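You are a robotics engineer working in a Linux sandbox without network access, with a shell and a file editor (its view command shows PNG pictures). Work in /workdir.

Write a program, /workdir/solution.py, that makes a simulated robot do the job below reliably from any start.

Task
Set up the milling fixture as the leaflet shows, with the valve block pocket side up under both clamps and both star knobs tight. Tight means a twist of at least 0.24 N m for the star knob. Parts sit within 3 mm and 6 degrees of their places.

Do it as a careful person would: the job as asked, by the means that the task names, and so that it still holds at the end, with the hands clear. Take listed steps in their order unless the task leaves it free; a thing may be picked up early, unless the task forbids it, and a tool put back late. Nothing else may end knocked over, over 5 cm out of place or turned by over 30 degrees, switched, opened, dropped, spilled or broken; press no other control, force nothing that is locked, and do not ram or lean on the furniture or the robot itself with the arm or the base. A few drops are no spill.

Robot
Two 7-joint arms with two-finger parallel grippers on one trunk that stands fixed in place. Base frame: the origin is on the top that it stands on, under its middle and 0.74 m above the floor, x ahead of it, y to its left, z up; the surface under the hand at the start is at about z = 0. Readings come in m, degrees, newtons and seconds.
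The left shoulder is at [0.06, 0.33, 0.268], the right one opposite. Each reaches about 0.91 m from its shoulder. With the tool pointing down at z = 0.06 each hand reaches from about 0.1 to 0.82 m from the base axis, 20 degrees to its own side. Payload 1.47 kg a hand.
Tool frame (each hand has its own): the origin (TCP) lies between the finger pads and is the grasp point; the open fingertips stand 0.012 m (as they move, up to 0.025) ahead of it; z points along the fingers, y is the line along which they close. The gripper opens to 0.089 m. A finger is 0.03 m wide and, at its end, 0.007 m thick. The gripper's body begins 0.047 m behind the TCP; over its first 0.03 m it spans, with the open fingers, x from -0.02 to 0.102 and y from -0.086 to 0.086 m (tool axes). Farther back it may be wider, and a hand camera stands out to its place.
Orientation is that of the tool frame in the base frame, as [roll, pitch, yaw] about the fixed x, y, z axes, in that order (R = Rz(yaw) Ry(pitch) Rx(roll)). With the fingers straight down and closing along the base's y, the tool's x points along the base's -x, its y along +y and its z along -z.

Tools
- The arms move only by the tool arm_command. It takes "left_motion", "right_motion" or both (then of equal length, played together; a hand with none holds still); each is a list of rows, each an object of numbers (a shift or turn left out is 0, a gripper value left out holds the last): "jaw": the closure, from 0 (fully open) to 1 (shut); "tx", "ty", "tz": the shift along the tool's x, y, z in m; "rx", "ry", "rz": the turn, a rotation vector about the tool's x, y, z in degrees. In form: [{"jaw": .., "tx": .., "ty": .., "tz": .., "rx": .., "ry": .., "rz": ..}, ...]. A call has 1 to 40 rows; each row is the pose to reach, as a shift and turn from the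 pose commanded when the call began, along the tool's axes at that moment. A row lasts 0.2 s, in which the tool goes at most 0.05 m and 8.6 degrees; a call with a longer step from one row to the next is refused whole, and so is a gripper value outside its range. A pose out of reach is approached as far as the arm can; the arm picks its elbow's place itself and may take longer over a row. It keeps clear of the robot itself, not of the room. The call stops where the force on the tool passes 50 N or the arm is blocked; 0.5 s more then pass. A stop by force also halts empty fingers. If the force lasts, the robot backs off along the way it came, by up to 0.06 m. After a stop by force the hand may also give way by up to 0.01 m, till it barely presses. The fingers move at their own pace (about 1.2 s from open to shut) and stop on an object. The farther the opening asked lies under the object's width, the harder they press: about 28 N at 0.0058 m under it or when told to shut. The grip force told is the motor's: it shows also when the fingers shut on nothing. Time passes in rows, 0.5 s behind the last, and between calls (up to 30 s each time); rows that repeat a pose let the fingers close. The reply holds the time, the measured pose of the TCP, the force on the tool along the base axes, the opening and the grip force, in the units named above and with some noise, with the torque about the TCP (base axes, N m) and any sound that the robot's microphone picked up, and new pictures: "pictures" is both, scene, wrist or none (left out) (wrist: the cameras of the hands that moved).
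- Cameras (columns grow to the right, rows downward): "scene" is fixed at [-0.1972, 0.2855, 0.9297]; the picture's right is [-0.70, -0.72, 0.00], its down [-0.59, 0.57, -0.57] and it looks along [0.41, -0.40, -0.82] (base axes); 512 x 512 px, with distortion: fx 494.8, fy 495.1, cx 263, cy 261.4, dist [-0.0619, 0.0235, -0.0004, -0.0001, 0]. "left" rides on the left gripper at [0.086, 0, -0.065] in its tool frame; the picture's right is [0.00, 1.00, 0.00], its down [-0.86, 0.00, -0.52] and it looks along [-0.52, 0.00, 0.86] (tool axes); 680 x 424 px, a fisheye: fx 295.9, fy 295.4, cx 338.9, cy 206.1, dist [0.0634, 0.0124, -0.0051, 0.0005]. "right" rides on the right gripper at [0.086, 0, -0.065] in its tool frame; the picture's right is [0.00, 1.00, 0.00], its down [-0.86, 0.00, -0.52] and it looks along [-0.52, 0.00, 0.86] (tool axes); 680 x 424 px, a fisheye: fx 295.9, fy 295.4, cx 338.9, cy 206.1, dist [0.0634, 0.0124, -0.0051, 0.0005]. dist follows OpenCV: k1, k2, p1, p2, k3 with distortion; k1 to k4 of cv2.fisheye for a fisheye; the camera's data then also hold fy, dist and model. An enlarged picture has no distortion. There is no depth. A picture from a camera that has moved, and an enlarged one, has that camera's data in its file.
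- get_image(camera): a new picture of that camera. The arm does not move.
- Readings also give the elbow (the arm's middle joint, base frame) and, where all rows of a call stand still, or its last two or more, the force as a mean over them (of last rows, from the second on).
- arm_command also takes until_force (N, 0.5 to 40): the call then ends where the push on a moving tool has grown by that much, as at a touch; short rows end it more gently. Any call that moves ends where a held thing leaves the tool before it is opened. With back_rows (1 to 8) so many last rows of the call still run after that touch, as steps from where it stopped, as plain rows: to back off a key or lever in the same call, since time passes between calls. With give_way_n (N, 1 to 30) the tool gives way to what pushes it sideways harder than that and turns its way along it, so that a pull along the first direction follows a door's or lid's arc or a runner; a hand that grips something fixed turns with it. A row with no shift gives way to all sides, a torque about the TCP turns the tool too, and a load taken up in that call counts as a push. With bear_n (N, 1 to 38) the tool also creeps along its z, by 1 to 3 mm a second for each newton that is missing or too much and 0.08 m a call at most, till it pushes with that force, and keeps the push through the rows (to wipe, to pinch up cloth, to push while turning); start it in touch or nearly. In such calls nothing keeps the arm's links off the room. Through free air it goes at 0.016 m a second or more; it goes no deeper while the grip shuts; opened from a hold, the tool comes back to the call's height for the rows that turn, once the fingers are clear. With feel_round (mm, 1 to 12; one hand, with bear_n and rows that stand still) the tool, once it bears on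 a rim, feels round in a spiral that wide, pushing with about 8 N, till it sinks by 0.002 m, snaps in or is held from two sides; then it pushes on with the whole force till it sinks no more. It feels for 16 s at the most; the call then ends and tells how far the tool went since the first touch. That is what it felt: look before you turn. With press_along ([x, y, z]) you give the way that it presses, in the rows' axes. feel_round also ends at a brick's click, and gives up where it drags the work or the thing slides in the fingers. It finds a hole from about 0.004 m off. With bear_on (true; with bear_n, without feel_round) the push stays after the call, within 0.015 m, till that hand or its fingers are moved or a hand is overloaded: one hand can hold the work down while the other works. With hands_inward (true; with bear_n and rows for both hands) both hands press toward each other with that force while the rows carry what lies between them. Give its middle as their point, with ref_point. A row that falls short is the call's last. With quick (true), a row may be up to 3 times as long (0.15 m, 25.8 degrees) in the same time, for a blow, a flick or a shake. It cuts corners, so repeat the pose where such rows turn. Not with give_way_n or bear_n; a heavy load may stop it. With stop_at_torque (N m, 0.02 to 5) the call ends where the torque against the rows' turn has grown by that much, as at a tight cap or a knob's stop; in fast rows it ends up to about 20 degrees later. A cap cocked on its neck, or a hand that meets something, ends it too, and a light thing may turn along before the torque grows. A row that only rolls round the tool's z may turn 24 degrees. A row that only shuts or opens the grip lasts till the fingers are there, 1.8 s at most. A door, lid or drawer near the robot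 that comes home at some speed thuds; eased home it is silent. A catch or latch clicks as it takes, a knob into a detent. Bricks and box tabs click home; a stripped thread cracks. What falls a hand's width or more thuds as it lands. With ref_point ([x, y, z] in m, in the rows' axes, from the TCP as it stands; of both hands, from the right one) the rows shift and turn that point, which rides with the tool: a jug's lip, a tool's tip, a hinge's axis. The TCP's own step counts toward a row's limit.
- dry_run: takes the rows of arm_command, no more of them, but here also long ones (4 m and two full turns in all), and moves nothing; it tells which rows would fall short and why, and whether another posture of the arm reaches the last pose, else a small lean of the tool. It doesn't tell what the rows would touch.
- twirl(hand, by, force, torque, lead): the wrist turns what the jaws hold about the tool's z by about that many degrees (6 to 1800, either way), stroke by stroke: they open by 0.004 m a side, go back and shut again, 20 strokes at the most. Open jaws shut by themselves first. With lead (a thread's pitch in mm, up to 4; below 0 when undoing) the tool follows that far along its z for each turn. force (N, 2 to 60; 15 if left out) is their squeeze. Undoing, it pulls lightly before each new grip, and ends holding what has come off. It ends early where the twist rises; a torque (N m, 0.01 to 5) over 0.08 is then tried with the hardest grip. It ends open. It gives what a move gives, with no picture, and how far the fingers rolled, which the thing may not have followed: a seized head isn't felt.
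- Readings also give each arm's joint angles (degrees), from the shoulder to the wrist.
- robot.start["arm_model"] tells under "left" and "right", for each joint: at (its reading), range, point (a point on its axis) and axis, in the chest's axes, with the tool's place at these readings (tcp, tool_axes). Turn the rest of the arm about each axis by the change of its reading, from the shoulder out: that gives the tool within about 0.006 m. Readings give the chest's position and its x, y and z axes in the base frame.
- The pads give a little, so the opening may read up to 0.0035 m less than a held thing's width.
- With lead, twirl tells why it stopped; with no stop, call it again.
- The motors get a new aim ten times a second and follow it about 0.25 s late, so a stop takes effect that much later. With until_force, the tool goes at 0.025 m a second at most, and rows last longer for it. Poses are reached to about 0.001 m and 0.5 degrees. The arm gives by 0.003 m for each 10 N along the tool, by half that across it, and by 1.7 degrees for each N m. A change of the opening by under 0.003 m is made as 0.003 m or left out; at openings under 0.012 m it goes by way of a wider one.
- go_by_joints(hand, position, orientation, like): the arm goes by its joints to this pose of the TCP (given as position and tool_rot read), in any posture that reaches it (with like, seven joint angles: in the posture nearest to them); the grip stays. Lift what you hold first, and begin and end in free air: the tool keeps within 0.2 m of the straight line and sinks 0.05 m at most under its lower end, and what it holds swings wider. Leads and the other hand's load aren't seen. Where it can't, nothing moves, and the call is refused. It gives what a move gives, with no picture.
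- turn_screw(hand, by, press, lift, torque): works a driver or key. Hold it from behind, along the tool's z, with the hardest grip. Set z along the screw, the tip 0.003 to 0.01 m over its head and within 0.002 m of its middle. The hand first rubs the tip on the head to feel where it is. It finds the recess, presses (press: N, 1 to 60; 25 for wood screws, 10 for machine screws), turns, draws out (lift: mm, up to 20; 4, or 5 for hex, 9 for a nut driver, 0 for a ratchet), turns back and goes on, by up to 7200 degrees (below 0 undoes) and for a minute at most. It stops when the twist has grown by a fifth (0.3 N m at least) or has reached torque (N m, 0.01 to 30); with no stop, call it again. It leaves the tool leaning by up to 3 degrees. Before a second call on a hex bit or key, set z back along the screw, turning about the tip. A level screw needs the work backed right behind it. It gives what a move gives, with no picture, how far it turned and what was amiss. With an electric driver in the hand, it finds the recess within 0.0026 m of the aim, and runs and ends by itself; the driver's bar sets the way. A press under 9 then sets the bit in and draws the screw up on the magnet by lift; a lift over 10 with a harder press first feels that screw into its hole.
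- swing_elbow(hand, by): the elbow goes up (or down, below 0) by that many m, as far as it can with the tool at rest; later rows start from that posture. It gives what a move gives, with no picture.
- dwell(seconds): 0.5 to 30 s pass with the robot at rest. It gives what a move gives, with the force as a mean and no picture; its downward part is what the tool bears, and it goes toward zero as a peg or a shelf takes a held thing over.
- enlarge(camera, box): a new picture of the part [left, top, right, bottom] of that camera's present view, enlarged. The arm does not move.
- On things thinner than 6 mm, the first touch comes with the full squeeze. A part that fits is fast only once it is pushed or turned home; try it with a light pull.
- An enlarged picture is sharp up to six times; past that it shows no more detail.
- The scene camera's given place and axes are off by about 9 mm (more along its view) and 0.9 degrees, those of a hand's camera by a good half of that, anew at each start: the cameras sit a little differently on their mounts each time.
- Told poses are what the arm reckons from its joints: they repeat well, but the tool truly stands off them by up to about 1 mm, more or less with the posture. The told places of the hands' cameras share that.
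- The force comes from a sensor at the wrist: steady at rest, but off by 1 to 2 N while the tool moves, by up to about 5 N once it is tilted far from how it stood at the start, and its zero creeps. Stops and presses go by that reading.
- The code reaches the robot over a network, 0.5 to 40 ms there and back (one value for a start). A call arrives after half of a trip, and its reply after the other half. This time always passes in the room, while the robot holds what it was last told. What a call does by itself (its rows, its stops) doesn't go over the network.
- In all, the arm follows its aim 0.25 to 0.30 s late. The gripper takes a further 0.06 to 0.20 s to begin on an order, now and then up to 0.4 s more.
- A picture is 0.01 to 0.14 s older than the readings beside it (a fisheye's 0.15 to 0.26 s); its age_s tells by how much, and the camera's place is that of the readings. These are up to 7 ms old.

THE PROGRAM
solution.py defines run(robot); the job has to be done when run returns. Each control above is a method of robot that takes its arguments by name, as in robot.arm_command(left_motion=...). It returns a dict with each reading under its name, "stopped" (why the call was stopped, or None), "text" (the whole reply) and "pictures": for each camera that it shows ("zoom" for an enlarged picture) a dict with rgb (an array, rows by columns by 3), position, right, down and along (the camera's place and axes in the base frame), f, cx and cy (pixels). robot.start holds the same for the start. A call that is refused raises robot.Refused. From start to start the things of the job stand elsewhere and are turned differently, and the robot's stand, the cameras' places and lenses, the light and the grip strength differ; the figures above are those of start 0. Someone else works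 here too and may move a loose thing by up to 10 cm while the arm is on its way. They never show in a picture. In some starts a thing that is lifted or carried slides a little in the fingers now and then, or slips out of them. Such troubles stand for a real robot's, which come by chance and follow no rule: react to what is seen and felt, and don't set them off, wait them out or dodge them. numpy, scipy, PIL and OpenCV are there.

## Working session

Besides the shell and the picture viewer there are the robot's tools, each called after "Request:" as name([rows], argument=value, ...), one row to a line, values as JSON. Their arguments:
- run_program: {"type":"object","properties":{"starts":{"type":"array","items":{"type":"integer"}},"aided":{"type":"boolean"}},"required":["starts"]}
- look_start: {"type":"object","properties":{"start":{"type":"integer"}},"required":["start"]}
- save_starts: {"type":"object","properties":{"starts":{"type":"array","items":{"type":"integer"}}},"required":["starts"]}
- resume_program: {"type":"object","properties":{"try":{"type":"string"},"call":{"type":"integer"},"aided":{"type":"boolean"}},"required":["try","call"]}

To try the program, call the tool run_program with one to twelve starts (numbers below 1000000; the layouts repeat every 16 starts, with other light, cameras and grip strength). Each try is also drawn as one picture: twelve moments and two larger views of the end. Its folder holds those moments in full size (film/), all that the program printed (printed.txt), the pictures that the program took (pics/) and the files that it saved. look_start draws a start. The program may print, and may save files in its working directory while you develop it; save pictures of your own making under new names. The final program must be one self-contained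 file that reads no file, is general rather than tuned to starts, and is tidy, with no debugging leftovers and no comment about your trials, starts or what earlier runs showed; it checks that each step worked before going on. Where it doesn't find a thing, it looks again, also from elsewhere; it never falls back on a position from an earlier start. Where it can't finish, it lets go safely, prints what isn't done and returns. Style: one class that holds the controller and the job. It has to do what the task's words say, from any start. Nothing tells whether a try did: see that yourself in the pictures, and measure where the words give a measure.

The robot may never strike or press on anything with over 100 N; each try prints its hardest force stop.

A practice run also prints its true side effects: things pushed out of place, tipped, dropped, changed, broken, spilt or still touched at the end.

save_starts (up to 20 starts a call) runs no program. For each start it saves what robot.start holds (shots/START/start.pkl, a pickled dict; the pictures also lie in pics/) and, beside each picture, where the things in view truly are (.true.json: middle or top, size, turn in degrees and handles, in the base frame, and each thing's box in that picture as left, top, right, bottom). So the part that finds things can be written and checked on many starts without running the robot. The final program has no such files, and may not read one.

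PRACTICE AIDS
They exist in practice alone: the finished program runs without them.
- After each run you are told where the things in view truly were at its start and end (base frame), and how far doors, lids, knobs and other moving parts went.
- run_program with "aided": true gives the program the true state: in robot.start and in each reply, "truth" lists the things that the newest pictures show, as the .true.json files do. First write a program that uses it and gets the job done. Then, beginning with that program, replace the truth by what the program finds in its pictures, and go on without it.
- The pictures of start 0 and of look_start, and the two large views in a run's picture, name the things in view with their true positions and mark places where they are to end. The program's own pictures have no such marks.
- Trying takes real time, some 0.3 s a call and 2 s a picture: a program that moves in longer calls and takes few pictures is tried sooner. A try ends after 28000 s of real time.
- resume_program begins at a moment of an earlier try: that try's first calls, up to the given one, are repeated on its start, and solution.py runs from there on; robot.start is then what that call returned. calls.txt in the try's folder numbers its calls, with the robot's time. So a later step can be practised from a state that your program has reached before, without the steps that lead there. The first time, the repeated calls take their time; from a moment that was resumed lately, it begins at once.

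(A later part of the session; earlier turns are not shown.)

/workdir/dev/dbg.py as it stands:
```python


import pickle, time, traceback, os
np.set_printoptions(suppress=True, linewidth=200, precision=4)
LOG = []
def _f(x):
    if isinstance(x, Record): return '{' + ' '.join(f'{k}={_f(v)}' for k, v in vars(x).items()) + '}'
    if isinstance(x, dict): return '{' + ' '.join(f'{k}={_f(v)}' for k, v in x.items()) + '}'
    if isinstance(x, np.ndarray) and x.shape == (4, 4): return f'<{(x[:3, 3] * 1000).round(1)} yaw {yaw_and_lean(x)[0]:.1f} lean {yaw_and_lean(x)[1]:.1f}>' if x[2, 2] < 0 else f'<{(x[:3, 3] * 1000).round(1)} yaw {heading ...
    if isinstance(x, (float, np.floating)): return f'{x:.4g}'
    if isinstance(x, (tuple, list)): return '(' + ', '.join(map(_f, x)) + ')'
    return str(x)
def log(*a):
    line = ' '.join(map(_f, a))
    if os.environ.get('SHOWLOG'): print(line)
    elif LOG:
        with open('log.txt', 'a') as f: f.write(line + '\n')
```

```bash
cd /workdir && ls -la . src dev && cat build.sh && cat src/00_head.py src/10_init.py
```

```text
.:
total 132
drwxr-xr-x 10 agent agent  4096 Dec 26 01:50 .
drwxr-xr-x 22 root  root   4096 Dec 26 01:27 ..
drwxr-xr-x  2 agent agent  4096 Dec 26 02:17 __pycache__
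-rwxr-xr-x  1 agent agent   307 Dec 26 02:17 build.sh
drwxr-xr-x  2 agent agent  4096 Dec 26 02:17 dev
drwxr-xr-x  2 agent agent  4096 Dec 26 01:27 pics
drwxr-xr-x 20 agent agent  4096 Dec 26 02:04 runs
drwxr-xr-x 18 agent agent  4096 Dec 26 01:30 shots
-rw-r--r--  1 agent agent 84734 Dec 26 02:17 solution.py
drwxr-xr-x  2 agent agent  4096 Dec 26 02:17 src
drwxr-xr-x  3 agent agent  4096 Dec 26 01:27 start0
drwxr-xr-x  2 agent agent  4096 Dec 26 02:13 tmp

dev:
total 180
drwxr-xr-x  2 agent agent  4096 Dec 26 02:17 .
drwxr-xr-x 10 agent agent  4096 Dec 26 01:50 ..
-rw-r--r--  1 agent agent   900 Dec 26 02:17 dbg.py
-rw-r--r--  1 agent agent   428 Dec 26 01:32 e1.py
-rw-r--r--  1 agent agent  1162 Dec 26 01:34 e2.py
-rw-r--r--  1 agent agent  1484 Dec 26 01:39 e3.py
-rw-r--r--  1 agent agent  1889 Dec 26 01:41 e4.py
-rw-r--r--  1 agent agent  1490 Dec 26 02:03 e5.py
-rw-r--r--  1 agent agent   513 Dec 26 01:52 e6.py
-rw-r--r--  1 agent agent  1325 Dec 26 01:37 geo.py
-rw-r--r--  1 agent agent 84734 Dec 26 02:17 job.py
-rw-r--r--  1 agent agent  2874 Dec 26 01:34 lib.py
-rw-r--r--  1 agent agent     0 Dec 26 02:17 main.py
-rw-r--r--  1 agent agent   972 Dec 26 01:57 mont.py
-rw-r--r--  1 agent agent   575 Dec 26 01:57 t1.py
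-rw-r--r--  1 agent agent  1622 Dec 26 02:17 t10.py
-rw-r--r--  1 agent agent   186 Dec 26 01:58 t2.py
-rw-r--r--  1 agent agent   700 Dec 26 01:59 t3.py
-rw-r--r--  1 agent agent   834 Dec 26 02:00 t4.py
-rw-r--r--  1 agent agent   481 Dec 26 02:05 t5.py
-rw-r--r--  1 agent agent  1311 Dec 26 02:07 t6.py
-rw-r--r--  1 agent agent  1614 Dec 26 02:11 t7.py
-rw-r--r--  1 agent agent   784 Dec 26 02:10 t8.py
-rw-r--r--  1 agent agent   677 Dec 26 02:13 t9.py
-rw-r--r--  1 agent agent   633 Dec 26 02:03 truth.py
-rw-r--r--  1 agent agent  2026 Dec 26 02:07 viz.py

src:
total 112
drwxr-xr-x  2 agent agent  4096 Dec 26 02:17 .
drwxr-xr-x 10 agent agent  4096 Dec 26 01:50 ..
-rw-r--r--  1 agent agent 15135 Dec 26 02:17 00_head.py
-rw-r--r--  1 agent agent  2283 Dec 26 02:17 10_init.py
-rw-r--r--  1 agent agent 12865 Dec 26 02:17 20_motion.py
-rw-r--r--  1 agent agent  4274 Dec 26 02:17 30_camera.py
-rw-r--r--  1 agent agent 12726 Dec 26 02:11 35_edges.py
-rw-r--r--  1 agent agent  7368 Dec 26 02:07 40_furniture.py
-rw-r--r--  1 agent agent  8954 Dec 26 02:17 42_parts.py
-rw-r--r--  1 agent agent  8923 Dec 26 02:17 45_survey.py
-rw-r--r--  1 agent agent 11306 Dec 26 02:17 50_plan.py
#!/bin/bash
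# build.sh final -> clean solution.py ; build.sh devfile -> with logging
cd /workdir
cat src/[0-8]*.py dev/dbg.py > dev/job.py
if [ "$1" = final ]; then cat src/[0-9]*.py | grep -v '#dbg' > solution.py; else cat dev/job.py "${@:-dev/main.py}" > solution.py; fi
python3 -m py_compile solution.py
"""Sets up the milling fixture as its leaflet shows.

The hand cameras are calibrated on the hole pattern of the base plate, and every thing is found by
fitting the edges of its model to the pictures.  Each part is then picked, measured in the hand, lowered
onto its seat under force control and checked.  A part that lies the wrong way up, or where no grasp
suits its seat, is first put down again on a free spot.  Lengths are in m, angles in degrees.
"""
from types import SimpleNamespace as Record

import cv2
import numpy as np
from scipy.optimize import least_squares
from scipy.spatial.transform import Rotation

MM = 0.001
HANDS = ("left", "right")
UP = np.array([0.0, 0.0, 1.0])


# ---------------------------------------------------------------------------------------------- poses

def pose(position=(0, 0, 0), yaw=0.0, tilt=0.0):
    """A 4 x 4 pose: tilted about its y, turned about the vertical, then shifted."""
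    a, b = np.radians(yaw), np.radians(tilt)
    ca, sa, cb, sb = np.cos(a), np.sin(a), np.cos(b), np.sin(b)
    return np.array([[ca * cb, -sa, ca * sb, position[0]], [sa * cb, ca, sa * sb, position[1]],
                     [-sb, 0.0, cb, position[2]], [0.0, 0.0, 0.0, 1.0]])


def twist(values):
    """The pose made of a shift (first three values) and a rotation vector in radians."""
    result = np.eye(4)
    result[:3, :3] = Rotation.from_rotvec(values[3:]).as_matrix()
    result[:3, 3] = values[:3]
    return result


def untwist(frame):
    return np.r_[frame[:3, 3], Rotation.from_matrix(frame[:3, :3]).as_rotvec()]


def inverse(frame):
    result = np.eye(4)
    result[:3, :3] = frame[:3, :3].T
    result[:3, 3] = -frame[:3, :3].T @ frame[:3, 3]
    return result


def apply(frame, points):
    return np.asarray(points) @ frame[:3, :3].T + frame[:3, 3]


def shifted(frame, shift):
    result = frame.copy()
    result[:3, 3] += shift
    return result


def tool_pose(position, yaw, lean=0.0):
    """Fingers down with the camera on the side `yaw`; a positive lean raises the camera's side."""
    return pose(position, yaw) @ np.diag([1.0, -1.0, -1.0, 1.0]) @ pose(tilt=lean)


def yaw_and_lean(tool):
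    yaw = np.degrees(np.arctan2(tool[0, 1], -tool[1, 1]))
    return yaw, np.degrees(np.arctan2(tool[2, 0], -tool[2, 2]))


def heading(vector):
    return np.degrees(np.arctan2(vector[1], vector[0]))


def wrap(angle):
    return (angle + 180.0) % 360.0 - 180.0


def norm(vectors):
    return np.linalg.norm(vectors, axis=-1)


def unit(vectors):
    return vectors / (norm(vectors)[..., None] + 1e-12)


# --------------------------------------------------------------------------------------------- shapes
# Shapes are written in mm.  A loft is a stack of rings; a solid is a rounded box, for clearance and sight.

def ring(radius, height, at=(0, 0), lobes=0.0):
    angle = np.linspace(0, 2 * np.pi, 48, endpoint=False)
    radius = radius - lobes * np.cos(6 * angle)
    return np.c_[at[0] + radius * np.sin(angle), at[1] - radius * np.cos(angle), np.full(48, height)]


def lathe(*profile, at=(0, 0)):
    return np.array([ring(radius, height, at) for radius, height in profile])


def bore(x, y, radius, top):
    """The mouth of a hole, out to the edge of its chamfer."""
    return lathe((radius + 1, top), (radius, top), (radius - 1, top - 1), at=(x, y))


def through_bore(x, y, radius, top):
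    return [bore(x, y, radius, top), (bore(x, y, radius, top) * (1, 1, -1) + (0, 0, top))[::-1]]


def prism(outline, bottom, top, chamfer):
    outline = np.array(outline, float)
    inset = outline * (1 - chamfer / np.abs(outline).max(0))
    layers = ((inset / 9, bottom), (inset, bottom), (outline, bottom + chamfer), (outline, top - chamfer),
              (inset, top), (inset / 9, top))
    return np.array([np.c_[xy, np.full(len(xy), height)] for xy, height in layers])


def rounded(half_x, half_y, radius):
    return [(sx * (half_x - radius) + radius * np.cos(a), sy * (half_y - radius) + radius * np.sin(a))
            for k, (sx, sy) in enumerate(((1, 1), (-1, 1), (-1, -1), (1, -1)))
            for a in (k + np.linspace(0, 1, 5)) * np.pi / 2]


def cylinder(radius, bottom, top, at=(0, 0)):
    return at[0], at[1], 0, 0, radius, bottom, top


def box(half_x, half_y, bottom, top, at=(0, 0), radius=0):
    return at[0], at[1], half_x - radius, half_y - radius, radius, bottom, top


def shape(lofts, solids, spacing=1.5):
    """Samples every edge of the lofts, with its direction and the normals of the two faces at it."""
    edges = []
    for rings in lofts:
        ahead = np.roll(rings, -1, 1)
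        faces = unit(np.cross(ahead[:-1] - rings[1:], ahead[1:] - rings[:-1]))
        for group in ((rings[1:-1], ahead[1:-1], faces[:-1], faces[1:]),
                      (rings[:-1], rings[1:], np.roll(faces, 1, 1), faces)):
            edges.append(np.stack(group, 2).reshape(-1, 4, 3))
    edges = np.concatenate(edges or [np.zeros((0, 4, 3))])
    edges = edges[(edges[:, 2] * edges[:, 3]).sum(1) < 0.9999]
    length = norm(edges[:, 1] - edges[:, 0])
    count = np.ceil(length / spacing).astype(int)
    index = np.repeat(np.arange(len(edges)), count)
    share = (np.arange(len(index)) - (np.cumsum(count) - count)[index] + 0.5) / count[index]
    start, end, one, other = edges[index].transpose(1, 0, 2)
    solids = np.array(solids, float) * MM
    corners = [np.concatenate([ring(r, z, (x + sx * hx, y + sy * hy))[::4] for z in (z0, z1)
                               for sx, sy in ((1, 1), (-1, 1), (-1, -1), (1, -1))])
               for x, y, hx, hy, r, z0, z1 in solids]
    corners = [np.unique(points.round(5), axis=0) for points in corners]
    hull = np.concatenate(corners)
    return Record(points=(start + share[:, None] * (end - start)) * MM, tangents=unit(end - start),
                  one=one, other=other, sharp=(one * other).sum(1) < 0.85, length=(length / count)[index],
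                  solids=solids, corners=corners, hull=hull, middle=(hull.min(0) + hull.max(0)) / 2,
                  reach=norm(hull.max(0) - hull.min(0)) / 2)


def distance(solids, points):
    """Signed distance from points (in the solids' frame) to the nearest of the solids."""
    result = np.inf
    for x, y, half_x, half_y, radius, bottom, top in solids:
        a, b = np.abs(points[..., 0] - x) - half_x, np.abs(points[..., 1] - y) - half_y
        flat = np.hypot(np.maximum(a, 0), np.maximum(b, 0)) + np.minimum(np.maximum(a, b), 0) - radius
        tall = np.maximum(bottom - points[..., 2], points[..., 2] - top)
        result = np.minimum(result, np.hypot(np.maximum(flat, 0), np.maximum(tall, 0))
                            + np.minimum(np.maximum(flat, tall), 0))
    return result


def pin_shape(radius):
    return shape([lathe((0.1, 0), (radius - 1.2, 0), (radius, 1.2), (radius, 44.8), (radius - 1.2, 46), (0.1, 46))],
                 [cylinder(radius, 0, 46)])


PLATE_TOP = 30
PLATE_HOLES = ((0, -56, 6), (54, 18, 6), (54, -18, 6), (-54, 0, 6), (-26, 12, 5.2), (24, 12, 7.3),
               (116, 0, 6), (-116, 0, 6))
PLATE_SCREWS = ((122, 58), (122, -58), (-122, 58), (-122, -58))
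PLATE_MARKS = np.array([(x, y, PLATE_TOP, r) for x, y, r in PLATE_HOLES] + [(x, y, PLATE_TOP + 1, 6.3) for x, y in PLATE_SCREWS]) * MM
STUDS = ((84, 0), (-84, 0))
STUD_TOP = 92.5
HOLDER_TOP = 20
PEG_TOP = 29
HOLDER_FLOOR = 6
HOLDER_PEGS = ((-78, 58), (-26, 58))
HOLDER_HOLES = tuple((x, y) for y in (0, -58) for x in (-78, -26, 26, 78))
SPIGOT = ((0.1, 0), (4, 0), (5, 1), (5, 13))
SPHERE = tuple((9 * np.sin(a), 46 - 9 * np.cos(a)) for a in np.linspace(0.46, 3.13, 13))

SHAPES = {
    "plate": shape([prism(rounded(140, 75, 8), 8, PLATE_TOP, 1)]
                   + [bore(x, y, r, PLATE_TOP) for x, y, r in PLATE_HOLES],
                   [box(140, 75, 0, PLATE_TOP, radius=8)] + [cylinder(4, PLATE_TOP, STUD_TOP, at) for at in STUDS]
                   + [cylinder(6.5, PLATE_TOP, PLATE_TOP + 4, at) for at in PLATE_SCREWS], 4),
    "holder": shape([prism(rounded(103, 83, 6), 0, HOLDER_TOP, 1)]
                    + [bore(x, y, 5.9, HOLDER_TOP) for x, y in HOLDER_HOLES],
                    [box(103, 83, 0, HOLDER_TOP, radius=6)] + [cylinder(7.5, 0, PEG_TOP, at) for at in HOLDER_PEGS], 4),
    "leaflet": shape([prism([(0, -210), (297, -210), (297, 210), (0, 210)], -1, 0, 0.01)],
                     [box(152, 212, -50, 0, at=(146, 0)), box(8, 212, -10, 7), box(85, 212, -120, 0, at=(145, 0)),
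                      box(35, 212, -170, 0, at=(115, 0))], 6),
    "button": shape([lathe(*SPIGOT, (7.5, 13), (8, 13.5), (8, 24), (7, 25), (0.1, 25))],
                    [cylinder(5, 0, 13), cylinder(8, 13, 25)]),
    "thick pin": pin_shape(6),
    "thin pin": pin_shape(4),
    "post": shape([lathe(*SPIGOT, (9.5, 13), (10, 13.5), (10, 48.3), (9.3, 49), (4, 49), (4, 54.5), (2.5, 56),
                         (0.1, 56))], [cylinder(5, 0, 13), cylinder(10, 13, 49), cylinder(4, 49, 56)]),
    "ball": shape([lathe(*SPIGOT, (8.5, 13), (9, 13.5), (9, 25), (7, 27), (4, 27), *SPHERE)],
                  [cylinder(5, 0, 13), cylinder(9, 13, 26), cylinder(4, 26, 40), cylinder(6, 39, 55),
                   cylinder(9, 43, 49)]),
    "washer": shape([lathe((4.3, 3), (4.3, 1), (5.3, 0), (11.2, 0), (12, 0.8), (12, 5.2), (11.2, 6), (5.3, 6),
                           (4.3, 5), (4.3, 3))], [cylinder(12, 0, 6)]),
    "knob": shape([np.array([ring(0.1, 0), ring(4.5, 0), ring(8.5, 0), ring(9, 0.5), ring(9, 14),
                             ring(16.5, 14, lobes=2), ring(18, 15.5, lobes=2), ring(18, 26.5, lobes=2),
                             ring(16.5, 28, lobes=2), ring(0.1, 28)])],
                  [cylinder(9, 0, 14), cylinder(17.5, 14, 28)]),
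    "clamp": shape([prism([(38, -7), (38, 7), (24, 14), (-38, 14), (-38, -14), (24, -14)], 0, 12, 0.6),
                    *through_bore(-26, 0, 5.3, 12), *through_bore(6, 0, 5.3, 12)],
                   [box(32, 14, 0, 12, at=(-6, 0)), box(38, 7, 0, 12)], 2),
    "block": shape([prism(rounded(65, 28, 3), 0, 24, 0.8), bore(0, -9, 14, 24), *through_bore(24, 12, 7.3, 24),
                    *through_bore(-26, 12, 5.3, 24)], [box(65, 28, 0, 24, radius=3)], 3),
    "column": shape([], [cylinder(64, 0, 12), cylinder(48, 0, 170), cylinder(62, 150, 335)]),
    "parked arm": shape([], [cylinder(110, 160, 370), box(330, 100, 340, 720, at=(250, 0), radius=60)]),
    "mast": shape([], [cylinder(51, 0, 65), cylinder(44, 65, 120), box(85, 30, 100, 145, at=(-32, 0)),
                       box(45, 22, 145, 700, at=(-45, 0))]),
}

# The tilts at which each part comes to rest, and the angle after which it repeats about its own axis.
RESTS = {"button": (0, 90, 180), "thick pin": (0, 90), "thin pin": (0, 90), "post": (0, 90, 180), "ball": (0, 90),
         "washer": (0,), "knob": (0, 61, 90, 180), "clamp": (0,), "block": (0, 180)}
PERIODS = {"knob": 60, "clamp": 360, "block": 360}


# The job: the parts in the leaflet's order.  A seat has its pose on the plate (mm, yaw), and the depth
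# over which the part slides into it.
PIN_DEPTH = 16
SEATS = (("button", (54, 18, 17), 0, 13), ("button", (54, -18, 17), 0, 13), ("button", (-54, 0, 17), 0, 13),
         ("thick pin", (24, 12, PLATE_TOP - PIN_DEPTH), 0, PIN_DEPTH), ("thin pin", (-26, 12, PLATE_TOP - PIN_DEPTH), 0, PIN_DEPTH),
         ("block", (0, 0, 42), 0, 34 - PIN_DEPTH), ("post", (116, 0, 17), 0, 13), ("post", (-116, 0, 17), 0, 13),
         ("clamp", (90, 0, 66), 180, STUD_TOP - 66), ("clamp", (-90, 0, 66), 0, STUD_TOP - 66),
         ("washer", (84, 0, 78), 0, STUD_TOP - 78), ("washer", (-84, 0, 78), 0, STUD_TOP - 78),
         ("knob", (84, 0, 84), 0, STUD_TOP - 84), ("knob", (-84, 0, 84), 0, STUD_TOP - 84), ("ball", (0, -56, 17), 0, 13))


def grip(width, xs, zs, frame=np.eye(4), cost=0.0):
    """A way to take a part: the fingers close along the y of a frame in it, on the given lines and heights (mm)."""
    return Record(width=width * MM, frame=frame, cost=cost, touch=np.array([(x, 0, z) for x in xs for z in zs]) * MM)


def end_grips(length):
    return [grip(length, (-2, 0, 2), range(-2, 3), pose((0, 0, length * MM / 2), tilt=tilt) @ pose(tilt=-90) @ pose(yaw=90), 2.5)
            for tilt in (0, 180)]


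GRIPS = {
    "button": [grip(16, [0], range(14, 25))] + end_grips(25),
    "thick pin": [grip(12, [0], range(2, 45))] + end_grips(46),
    "thin pin": [grip(8, [0], range(2, 45))] + end_grips(46),
    "post": [grip(20, [0], range(14, 49))] + end_grips(56),
    "ball": [grip(18, [0], [*range(14, 26), 45, 46, 47])] + end_grips(55),
    "washer": [grip(24, [0], range(1, 6))],
    "knob": [grip(35.2, (-9, 9), range(16, 27))],
    "clamp": [grip(28, range(-37, 24, 4), range(1, 12), pose(yaw=0)), grip(28, range(-23, 38, 4), range(1, 12), pose(yaw=180))]
             + [grip(76, (-6, 0, 6), range(1, 12), pose(yaw=yaw), 2.0) for yaw in (90, -90)],
    "block": [grip(56, range(-60, 61, 5), range(1, 24, 2), pose(yaw=yaw)) for yaw in (0, 180)],
}


def resting(kind, place, yaw, tilt):
    """The pose of a part that rests with its middle over a place."""
    frame = pose(yaw=yaw, tilt=tilt) @ pose(yaw=30 if kind == "knob" and tilt % 180 else 0)
    model = SHAPES[kind]
    return shifted(frame, np.asarray(place) - np.r_[apply(frame, model.middle)[:2], apply(frame, model.hull)[:, 2].min()])


def middle(thing):
    return apply(thing.pose, thing.shape.middle)


def overlap(one, other):
    """How deep two things reach into each other."""
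    return -min(distance(b.shape.solids, apply(inverse(b.pose) @ a.pose, np.r_[a.shape.hull, a.shape.points[::7], [a.shape.middle]])).min()
                for a, b in ((one, other), (other, one)))


# The gripper: fingertip travel, and the boxes (x, y and z ranges in the tool frame, mm) that make up the hand.
FULL_GAP = 0.089
PAD_HALF_WIDTH = 0.015
PAD_LENGTH = 0.040
HAND_BOXES = (((-26, 32), (-50, 50), (-80, -46)), ((-38, 38), (-50, 50), (-170, -80)),
              ((-60, -30), (-18, 18), (-122, -78)), ((70, 108), (-18, 18), (-100, -64)),
              ((30, 75), (-10, 10), (-128, -84)), ((-46, 46), (-46, 46), (-300, -170)))


def fingertip(gap):
    """How far the fingertips stand ahead of the TCP at an opening."""
    return np.sqrt(0.055 ** 2 - (gap / 2 - 0.009) ** 2) - 0.0297


def finger_boxes(gap):
    tip, inner = fingertip(gap) / MM, gap / 2 / MM
    boxes = (((-15, 15), (inner, inner + 7), (tip - 9, tip)), ((-15, 15), (inner, inner + 12.5), (tip - 40, tip - 9)),
             ((-15, 15), (inner, inner + 17), (tip - 55, tip - 40)),
             ((-9, 9), (inner + 10, inner + 34), (tip - 75, tip - 50)),
             ((-9, 9), (inner + 20, min(inner + 51, 86)), (tip - 90, tip - 60)))
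    return [(x, (side * y[0], side * y[1]), z) for x, y, z in boxes for side in (1, -1)]


def box_points(ranges, spacing=1e3):
    """Points on the faces of a box given in mm; only its corners unless a spacing is given."""
    axes = [np.linspace(a, b, int(np.ceil(abs(b - a) / spacing)) + 1) for a, b in ranges]
    grid = np.stack(np.meshgrid(*axes, indexing="ij"), -1)
    outer = np.ones(grid.shape[:3], bool)
    outer[1:-1, 1:-1, 1:-1] = False
    return grid[outer] * MM



LINK_BALL = 0.07 * unit(box_points(((-1, 1),) * 3, 1))
# Joint angles that are comfortable, and those beyond which no pose is planned.
EASY_JOINTS = np.array([[-100.0, -55, -1, 50, -70, 35, -125], [100, 60, 1, 155, 70, 130, 125]])
SAFE_JOINTS = np.array([[-160.0, -105, -2, 30, -125, 8, -168], [160, 100, 2, 177, 125, 170, 168]])
BENCH_HALF_WIDTH = 0.82
FINGER_HEIGHTS = np.array([1.2, 4, 8, 14, 22, 32]) * MM
TRAVEL_ROOM = 0.025
PARK_AZIMUTH = 80
RAY_STEPS = np.array([2, 4, 6.5, 9, 12, 16, 20, 25, 30, 36, 43, 51, 60, 70]) * MM
EDGE_TRUST = 0.2
LENS_FIELD = np.radians(61)
LEAFLET_SLOPE = 62
# Views of the plate for calibration: where along it to aim, from how far, and at what slant.
CALIBRATION_VIEWS = ((0, 0.40, 0), (0.08, 0.30, 25), (-0.08, 0.30, 25), (-0.07, 0.26, 5), (0.07, 0.26, 5),
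                     (0, 0.36, 25), (0, 0.32, 10), (0, 0.44, 15))

Unfinished = RuntimeError


class FixtureJob:
    """The controller of the two arms, and the job that they do."""

    def __init__(self, robot):
        self.robot = robot
        self.state = start = robot.start
        self.arms = start["arm_model"]
        self.chest = pose(start["chest position"])
        self.chest[:3, :3] = np.array(start["chest axes"]).T
        self.bases = {hand: apply(self.chest, self.arms[hand]["point"][0]) * (1, 1, 0) for hand in HANDS}
        self.lenses = {hand: start["pictures"][hand] for hand in HANDS}
        self.mounts = {hand: inverse(self.tool(hand)) @ self.told_camera(self.lenses[hand]) for hand in HANDS}
        self.mount_errors = {hand: np.eye(4) for hand in HANDS}
        self.calibrated = set()
        self.hand_clouds = {}
        self.parked = set()
        self.held = None
        self.wall = 0.70
        self.fixed = [self.thing("mast", np.eye(4))] + [self.thing("column", pose(base)) for base in self.bases.values()]
        self.parked_arms = {hand: self.thing("parked arm", pose(base, PARK_AZIMUTH * np.sign(base[1])))
                            for hand, base in self.bases.items()}
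        self.plate = self.holder = self.leaflet = None
        self.plates = {}
        self.bench_colours = {}
        self.parts = []
        self.doubts = []

    @staticmethod
    def thing(kind, frame):
        return Record(kind=kind, shape=SHAPES[kind], pose=frame, seated=False, stowed=False, merit=0.0, failures=[])
```

```bash
cd /workdir && cat src/20_motion.py src/30_camera.py
```

```text
    # ------------------------------------------------------------------------------------ arm model

    def chain(self, hand, angles):
        """Tool poses, joint points and joint axes for a batch of joint angles."""
        model = self.arms[hand]
        frames = np.tile(self.chest, (len(angles), 1, 1))
        points, axes = [], []
        for k, (point, axis) in enumerate(zip(np.array(model["point"]), unit(np.array(model["axis"])))):
            points.append(frames[:, :3, :3] @ point + frames[:, :3, 3])
            axes.append(frames[:, :3, :3] @ axis)
            step = np.tile(np.eye(4), (len(angles), 1, 1))
            step[:, :3, :3] = Rotation.from_rotvec(np.radians(angles[:, k] - model["at"][k])[:, None] * axis).as_matrix()
            step[:, :3, 3] = point - step[:, :3, :3] @ point
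            frames = frames @ step
        tool = pose(model["tcp"])
        tool[:3, :3] = np.array(model["tool_axes"]).T
        return frames @ tool, np.stack(points, 1), np.stack(axes, 1)

    def joint_signs(self, hand):
        """Which way the first and the last joint turn a downward tool about the vertical."""
        axes = self.chain(hand, np.array([[0.0, 0, 0, 100, 0, 80, 0]]))[2][0]
        return np.sign(axes[0, 2]), np.sign(axes[6, 2])

    def postures(self, hand, tools):
        """Elbow-up joint angles for tool poses, and how awkward each is (infinite if out of reach)."""
        tools = np.asarray(tools)
        first, last = self.joint_signs(hand)
        azimuth = heading((tools[:, :3, 3] - 0.2 * tools[:, :3, 2] - self.bases[hand]).T)
        yaw = np.degrees(np.arctan2(tools[:, 0, 1], -tools[:, 1, 1]))
        angles = np.tile([0.0, -10, 0, 115, 0, 75, 0], (len(tools), 1))
        angles[:, 0], angles[:, 6] = first * azimuth, last * wrap(yaw - azimuth)
        free = [0, 1, 3, 4, 5, 6]
        for _ in range(25):
            frames, points, axes = self.chain(hand, angles)
            turn = Rotation.from_matrix(tools[:, :3, :3] @ frames[:, :3, :3].transpose(0, 2, 1)).as_rotvec()
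            error = np.c_[tools[:, :3, 3] - frames[:, :3, 3], 0.2 * turn]
            slope = np.concatenate([np.cross(axes, frames[:, None, :3, 3] - points), 0.2 * axes], 2)[:, free]
            step = np.linalg.solve(slope @ slope.transpose(0, 2, 1) + 2e-4 * np.eye(6), slope @ error[..., None])[..., 0]
            angles[:, free] += np.degrees(step / np.maximum(1, np.abs(step).max(1, keepdims=True) / 0.35))
        angles[:, 6] = wrap(angles[:, 6])
        outside = np.maximum(EASY_JOINTS[0] - angles, angles - EASY_JOINTS[1]).clip(0)
        share = outside / np.where(angles < EASY_JOINTS[0], EASY_JOINTS[0] - SAFE_JOINTS[0], SAFE_JOINTS[1] - EASY_JOINTS[1])
        cost = 3 * (share ** 2).sum(1) + (np.abs(angles[:, [4, 6]]) / 180).sum(1) * 0.3
        cost[(share.max(1) > 1) | (norm(error) > 2 * MM)] = np.inf
        return angles, cost

    # ------------------------------------------------------------------------------------ clearance

    def things(self):
        """Everything known to stand about, without what a hand holds."""
        held = self.held.part if self.held else None
        return [thing for thing in self.fixed + [self.plate, self.holder, self.leaflet] + self.parts
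                if thing is not None and thing is not held]

    def hand_points(self, gap):
        """Points on the fingers, and on the rest of the hand, in the tool frame."""
        key = round(gap, 3)
        if key not in self.hand_clouds:
            boxes = finger_boxes(key)
            self.hand_clouds[key] = (np.concatenate([box_points(b, 6) for b in boxes[:4]]),
                                     np.concatenate([box_points(b, 12) for b in boxes[4:]]
                                                    + [box_points(b, 20) for b in HAND_BOXES]))
        return self.hand_clouds[key]

    def room(self, hand, points, ignore=(), table=True):
        """For each set of points (n x m x 3), the least distance to the table, the wall and the things."""
        points = np.asarray(points)
        result = self.wall - points[..., 0].max(1)
        if table:
            result = np.minimum(result, points[..., 2].min(1))
        low, high = points.min(1), points.max(1)
        for thing in self.things() + [self.parked_arms[HANDS[hand == "left"]]]:
            if any(thing is other for other in ignore):
                continue
            hull = apply(thing.pose, thing.shape.hull)
            apart = norm(np.maximum(hull.min(0) - high, low - hull.max(0)).clip(0))
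            near = apart < np.minimum(result, 0.06)
            if near.any():
                gaps = distance(thing.shape.solids, apply(inverse(thing.pose), points[near])).min(1)
                result[near] = np.minimum(result[near], gaps)
        return result

    def clearance(self, hand, tools, gap, ignore=(), table=True):
        """The room round the fingers and round the rest of the hand at each tool pose."""
        tools = np.asarray(tools)
        return [self.room(hand, cloud @ tools[:, :3, :3].transpose(0, 2, 1) + tools[:, None, :3, 3], ignore, table or k == 1)
                for k, cloud in enumerate(self.hand_points(gap))]

    # --------------------------------------------------------------------------------------- motion

    def tool(self, hand):
        frame = pose(self.state[hand + "_position"])
        frame[:3, :3] = Rotation.from_euler("xyz", self.state[hand + "_tool_rot"], degrees=True).as_matrix()
        return frame

    def gap(self, hand):
        return self.state[hand + "_finger_gap"]

    def command(self, hand, rows, **options):
        """One arm command; tells why it stopped early, if it did."""
        self.state = self.robot.arm_command(**{hand + "_motion": rows}, **options)
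        return self.state["stopped"]

    def set_gap(self, hand, gap):
        self.command(hand, [{"jaw": float(np.clip(1 - gap / FULL_GAP, 0, 1))}])

    @staticmethod
    def rows(start, tools):
        steps = [untwist(inverse(start) @ tool) for tool in tools]
        return [dict(zip(("tx", "ty", "tz", "rx", "ry", "rz"), map(float, np.r_[s[:3], np.degrees(s[3:])]))) for s in steps]

    @staticmethod
    def spaced(tools, stride, turn=7.5):
        """Poses along a path, no farther apart than a stride or a turn."""
        tools = list(tools)
        steps = [untwist(inverse(a) @ b) for a, b in zip(tools, tools[1:])]
        marks = np.cumsum([0] + [max(norm(s[:3]) / stride, np.degrees(norm(s[3:])) / turn) + 1e-6 for s in steps])
        places = np.interp(np.linspace(0, marks[-1], int(np.ceil(marks[-1])) + 1)[1:], marks, np.arange(len(marks)))
        index = np.minimum(places.astype(int), len(steps) - 1)
        return [tools[k] @ twist(steps[k] * (place - k)) for k, place in zip(index, places)]

    def follow(self, hand, tools, stride=0.04, **options):
        """Moves along a path of tool poses; tells why it stopped early, if it did."""
        path = self.spaced([self.tool(hand)] + list(tools), stride)
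        while path:
            start = self.tool(hand)
            path = self.spaced([start] + path, 1.15 * stride, 8.3) if len(path) > 1 else self.spaced([start] + path, stride)
            turns = [np.degrees(norm(untwist(inverse(start) @ tool)[3:])) for tool in path[:38]]
            count = next((k for k, turn in enumerate(turns) if turn > 170), len(turns))
            stopped = self.command(hand, self.rows(start, path[:count]), **options)
            self.check_hold(hand)
            if stopped:
                return stopped
            if count < len(path) and not self.arrived(hand, path[count - 1], 0.02, 5):
                return "out of reach"
            path = path[count:]
        return None

    def arrived(self, hand, tool, shift=1.5 * MM, turn=1.0):
        error = untwist(inverse(self.tool(hand)) @ tool)
        return norm(error[:3]) < shift and np.degrees(norm(error[3:])) < turn

    def move(self, hand, tool, stride=0.04, exact=False):
        """A straight move through free air; true if the tool got there."""
        stopped = self.follow(hand, [tool], stride)
        for _ in range(2):
            if not stopped and not self.arrived(hand, tool, *((0.25 * MM, 0.3) if exact else (1.5 * MM, 1.0))):
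                stopped = self.follow(hand, [tool], stride)
        return not stopped and self.arrived(hand, tool)

    def route(self, hand, goal):
        """The lowest clear way to a goal: out to a first pose, by the joints to a second, and in."""
        start, angles = self.tool(hand), np.array(self.state[hand + "_joint angles"])
        cloud = np.concatenate(self.hand_points(self.gap(hand)))
        if self.held:
            cloud = np.r_[cloud, apply(self.held.in_hand, self.held.part.shape.hull)]

        def room(tools):
            tools = np.asarray(tools)
            return self.room(hand, cloud @ tools[:, :3, :3].transpose(0, 2, 1) + tools[:, None, :3, 3]).min()

        def drawn_back(tool, height, inward):
            radial = (tool[:3, 3] - self.bases[hand]) * (1, 1, 0)
            return shifted(tool, UP * max(0, height - tool[2, 3]) - unit(radial) * np.clip(norm(radial) - 0.35, 0, inward))

        ends = [(drawn_back(start, height, inward), drawn_back(goal, height, inward))
                for height in min(start[2, 3], goal[2, 3]) + np.array([0, 0.015, 0.03, 0.05, 0.08, 0.12, 0.17, 0.23, 0.3])
                for inward in (0, 0.07, 0.16)]
        targets, costs = self.postures(hand, [tool for pair in ends for tool in pair])
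        wanted = min(TRAVEL_ROOM, room([start, goal]) - 2 * MM)
        best = (min(wanted, 3 * MM), None)
        for k, (first, second) in enumerate(ends):
            target = targets[2 * k + 1]
            if np.isinf(costs[2 * k + 1]) or (np.isinf(costs[2 * k]) and not np.allclose(first, start)):
                continue
            share = np.linspace(0, 1, 3 + int(np.abs(target - angles).max() / 4))[:, None]
            way = self.chain(hand, angles + share * (target - angles))[0]
            way[:, :3, 3] += (1 - share) * (first[:3, 3] - way[0, :3, 3]) + share * (second[:3, 3] - way[-1, :3, 3])
            least = room(self.spaced([start] + list(way) + [goal], 0.02, 10))
            if least > best[0]:
                best = (least, Record(first=first, way=list(way[1:-1]) + [second], angles=target))
            if least >= wanted:
                break
        return best[1]

    def by_joints(self, hand, tool, angles):
        turn = Rotation.from_matrix(tool[:3, :3]).as_euler("xyz", degrees=True)
        try:
            self.state = self.robot.go_by_joints(hand=hand, position=tool[:3, 3].tolist(), orientation=turn.tolist(),
                                                 like=angles.tolist())
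        except self.robot.Refused:
            return False
        self.check_hold(hand)
        return True

    def swing(self, hand, goal):
        """Takes a hand to a pose in free air; true if it got there."""
        stride = 0.025 if self.held else 0.04
        for _ in range(4):
            route = self.route(hand, goal)
            if route is None:
                return False
            change = np.abs(route.angles - self.state[hand + "_joint angles"])
            if change[[0, 2]].max() < 22:
                self.follow(hand, [route.first] + route.way + [goal], stride)
            elif not self.arrived(hand, route.first, 0.008, 3):
                if not self.move(hand, route.first, stride):
                    return False
                continue
            elif not self.by_joints(hand, route.way[-1], route.angles):
                self.follow(hand, route.way, stride)
                self.by_joints(hand, self.tool(hand), self.postures(hand, [self.tool(hand)])[0][0])
            if self.arrived(hand, route.way[-1], 0.01, 3) and not self.arrived(hand, goal):
                self.follow(hand, [goal], stride)
            if self.arrived(hand, goal, 3 * MM, 2):
                return True
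            if self.arrived(hand, route.first, 0.01, 3):
                break
        return False

    def travel(self, hand, goal):
        """Like swing, with the other arm parked first."""
        other = HANDS[hand == "left"]
        if other not in self.parked:
            self.park(other)
        self.parked.discard(hand)
        return self.swing(hand, goal)

    def park(self, hand):
        azimuth = PARK_AZIMUTH * np.sign(self.bases[hand][1])
        wrist = self.joint_signs(hand)[1] * self.state[hand + "_joint angles"][6]
        for radius, height in ((0.36, 0.34), (0.48, 0.38)):
            place = self.bases[hand] + apply(pose(yaw=azimuth), (radius, 0, height))
            goal = tool_pose(place, azimuth + np.clip(wrist, -110, 110))
            if radius > 0.4 or abs(heading(self.tool(hand)[:3, 3] - self.bases[hand]) - azimuth) > 150:
                self.swing(hand, goal)
        self.parked.add(hand)

    # -------------------------------------------------------------------------------------- cameras

    @staticmethod
    def told_camera(picture):
        frame = pose(picture["position"])
        frame[:3, :3] = Rotation.from_matrix(np.array([picture["right"], picture["down"], picture["along"]]).T).as_matrix()
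        return frame

    def camera(self, view):
        return view.told @ self.mount_errors[view.hand]

    @staticmethod
    def pixels(lens, points):
        """Projects points given in the camera's frame."""
        if lens.get("model") == "fisheye":
            aside = norm(points[..., :2]) + 1e-12
            angle = np.arctan2(aside, points[..., 2])
            scale = angle * np.polyval(np.r_[lens["dist"][::-1], 1], angle ** 2) / aside
        else:
            scale = 1 / np.maximum(points[..., 2], 1e-3)
        return points[..., :2] * scale[..., None] * (lens["f"], lens.get("fy", lens["f"])) + (lens["cx"], lens["cy"])

    def project(self, view, points):
        return self.pixels(view.lens, apply(inverse(self.camera(view)), points))

    def on_level(self, view, pixels, height):
        """Where the rays through pixels of an enlarged picture meet a level plane."""
        camera, lens = self.camera(view), view.lens
        flat = (np.asarray(pixels, float) - (lens["cx"], lens["cy"])) / lens["f"]
        rays = np.concatenate([flat, np.ones(flat.shape[:-1] + (1,))], -1) @ camera[:3, :3].T
        return camera[:3, 3] + rays * ((height - camera[2, 3]) / np.minimum(rays[..., 2:], -0.05))

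    def photograph(self, hand, points=None):
        """A picture from a hand: enlarged round the given points, else the camera's whole view."""
        self.state = self.robot.dwell(seconds=0.5)
        if points is None:
            lens = self.robot.get_image(camera=hand)["pictures"][hand]
        else:
            camera = self.tool(hand) @ self.mounts[hand] @ self.mount_errors[hand]
            seen = self.pixels(self.lenses[hand], apply(inverse(camera), points))
            size = np.array(self.lenses[hand]["rgb"].shape[1::-1])
            half = np.clip(np.ptp(seen, axis=0).max() / 2, 55, 170)
            centre = np.clip((seen.min(0) + seen.max(0)) / 2, half, size - half)
            window = [int(v) for v in np.r_[centre - half, centre + half]]
            lens = self.robot.enlarge(camera=hand, box=window)["pictures"]["zoom"]
        return Record(hand=hand, lens=lens, told=self.told_camera(lens), tool=self.tool(hand), gap=self.gap(hand),
                      held=self.held and Record(**vars(self.held)), cache={},
                      joints={side: np.array(self.state[side + "_joint angles"]) for side in HANDS})

    def viewpoints(self, target, span, slant=0, hands=HANDS, lowest=0.0):
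        """Reachable tool poses that look at a target from a distance, best first; `slant` is from the vertical."""
        found = []
        for hand in hands:
            tools, costs = [], []
            for lean in (31, 20, 10, 0, -10, -20):
                for yaw in range(0, 360, 15):
                    camera = tool_pose((0, 0, 0), yaw, lean) @ self.mounts[hand]
                    sight = camera[:3, :3] @ unit(np.array([0, -0.1, 1]))
                    tools.append(tool_pose(target - span * sight - camera[:3, 3], yaw, lean))
                    costs.append(abs(np.degrees(np.arccos(-sight[2])) - slant) / 15)
            tools = np.array(tools)
            costs = costs + self.postures(hand, tools)[1] + 0.5 * (hand in self.parked)
            costs += 0.4 * np.abs(wrap(np.array([yaw_and_lean(t)[0] for t in tools]) - yaw_and_lean(self.tool(hand))[0])) / 180
            good = np.flatnonzero(np.isfinite(costs) & (tools[:, 2, 3] >= lowest))
            if len(good):
                room = np.minimum(*self.clearance(hand, tools[good], FULL_GAP))
                eyes = (tools[good] @ self.mounts[hand])[:, None, :3, 3]
                sights = target + UP * 0.006 + unit(eyes - target) * np.geomspace(0.006, 0.8 * span, 14)[:, None]
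                costs[good] += 2 * (self.room(hand, sights, self.parts, table=False) < 0)
                found += [Record(hand=hand, tool=tools[k], cost=costs[k]) for k in good[room > TRAVEL_ROOM]]
        return sorted(found, key=lambda viewpoint: viewpoint.cost)
```

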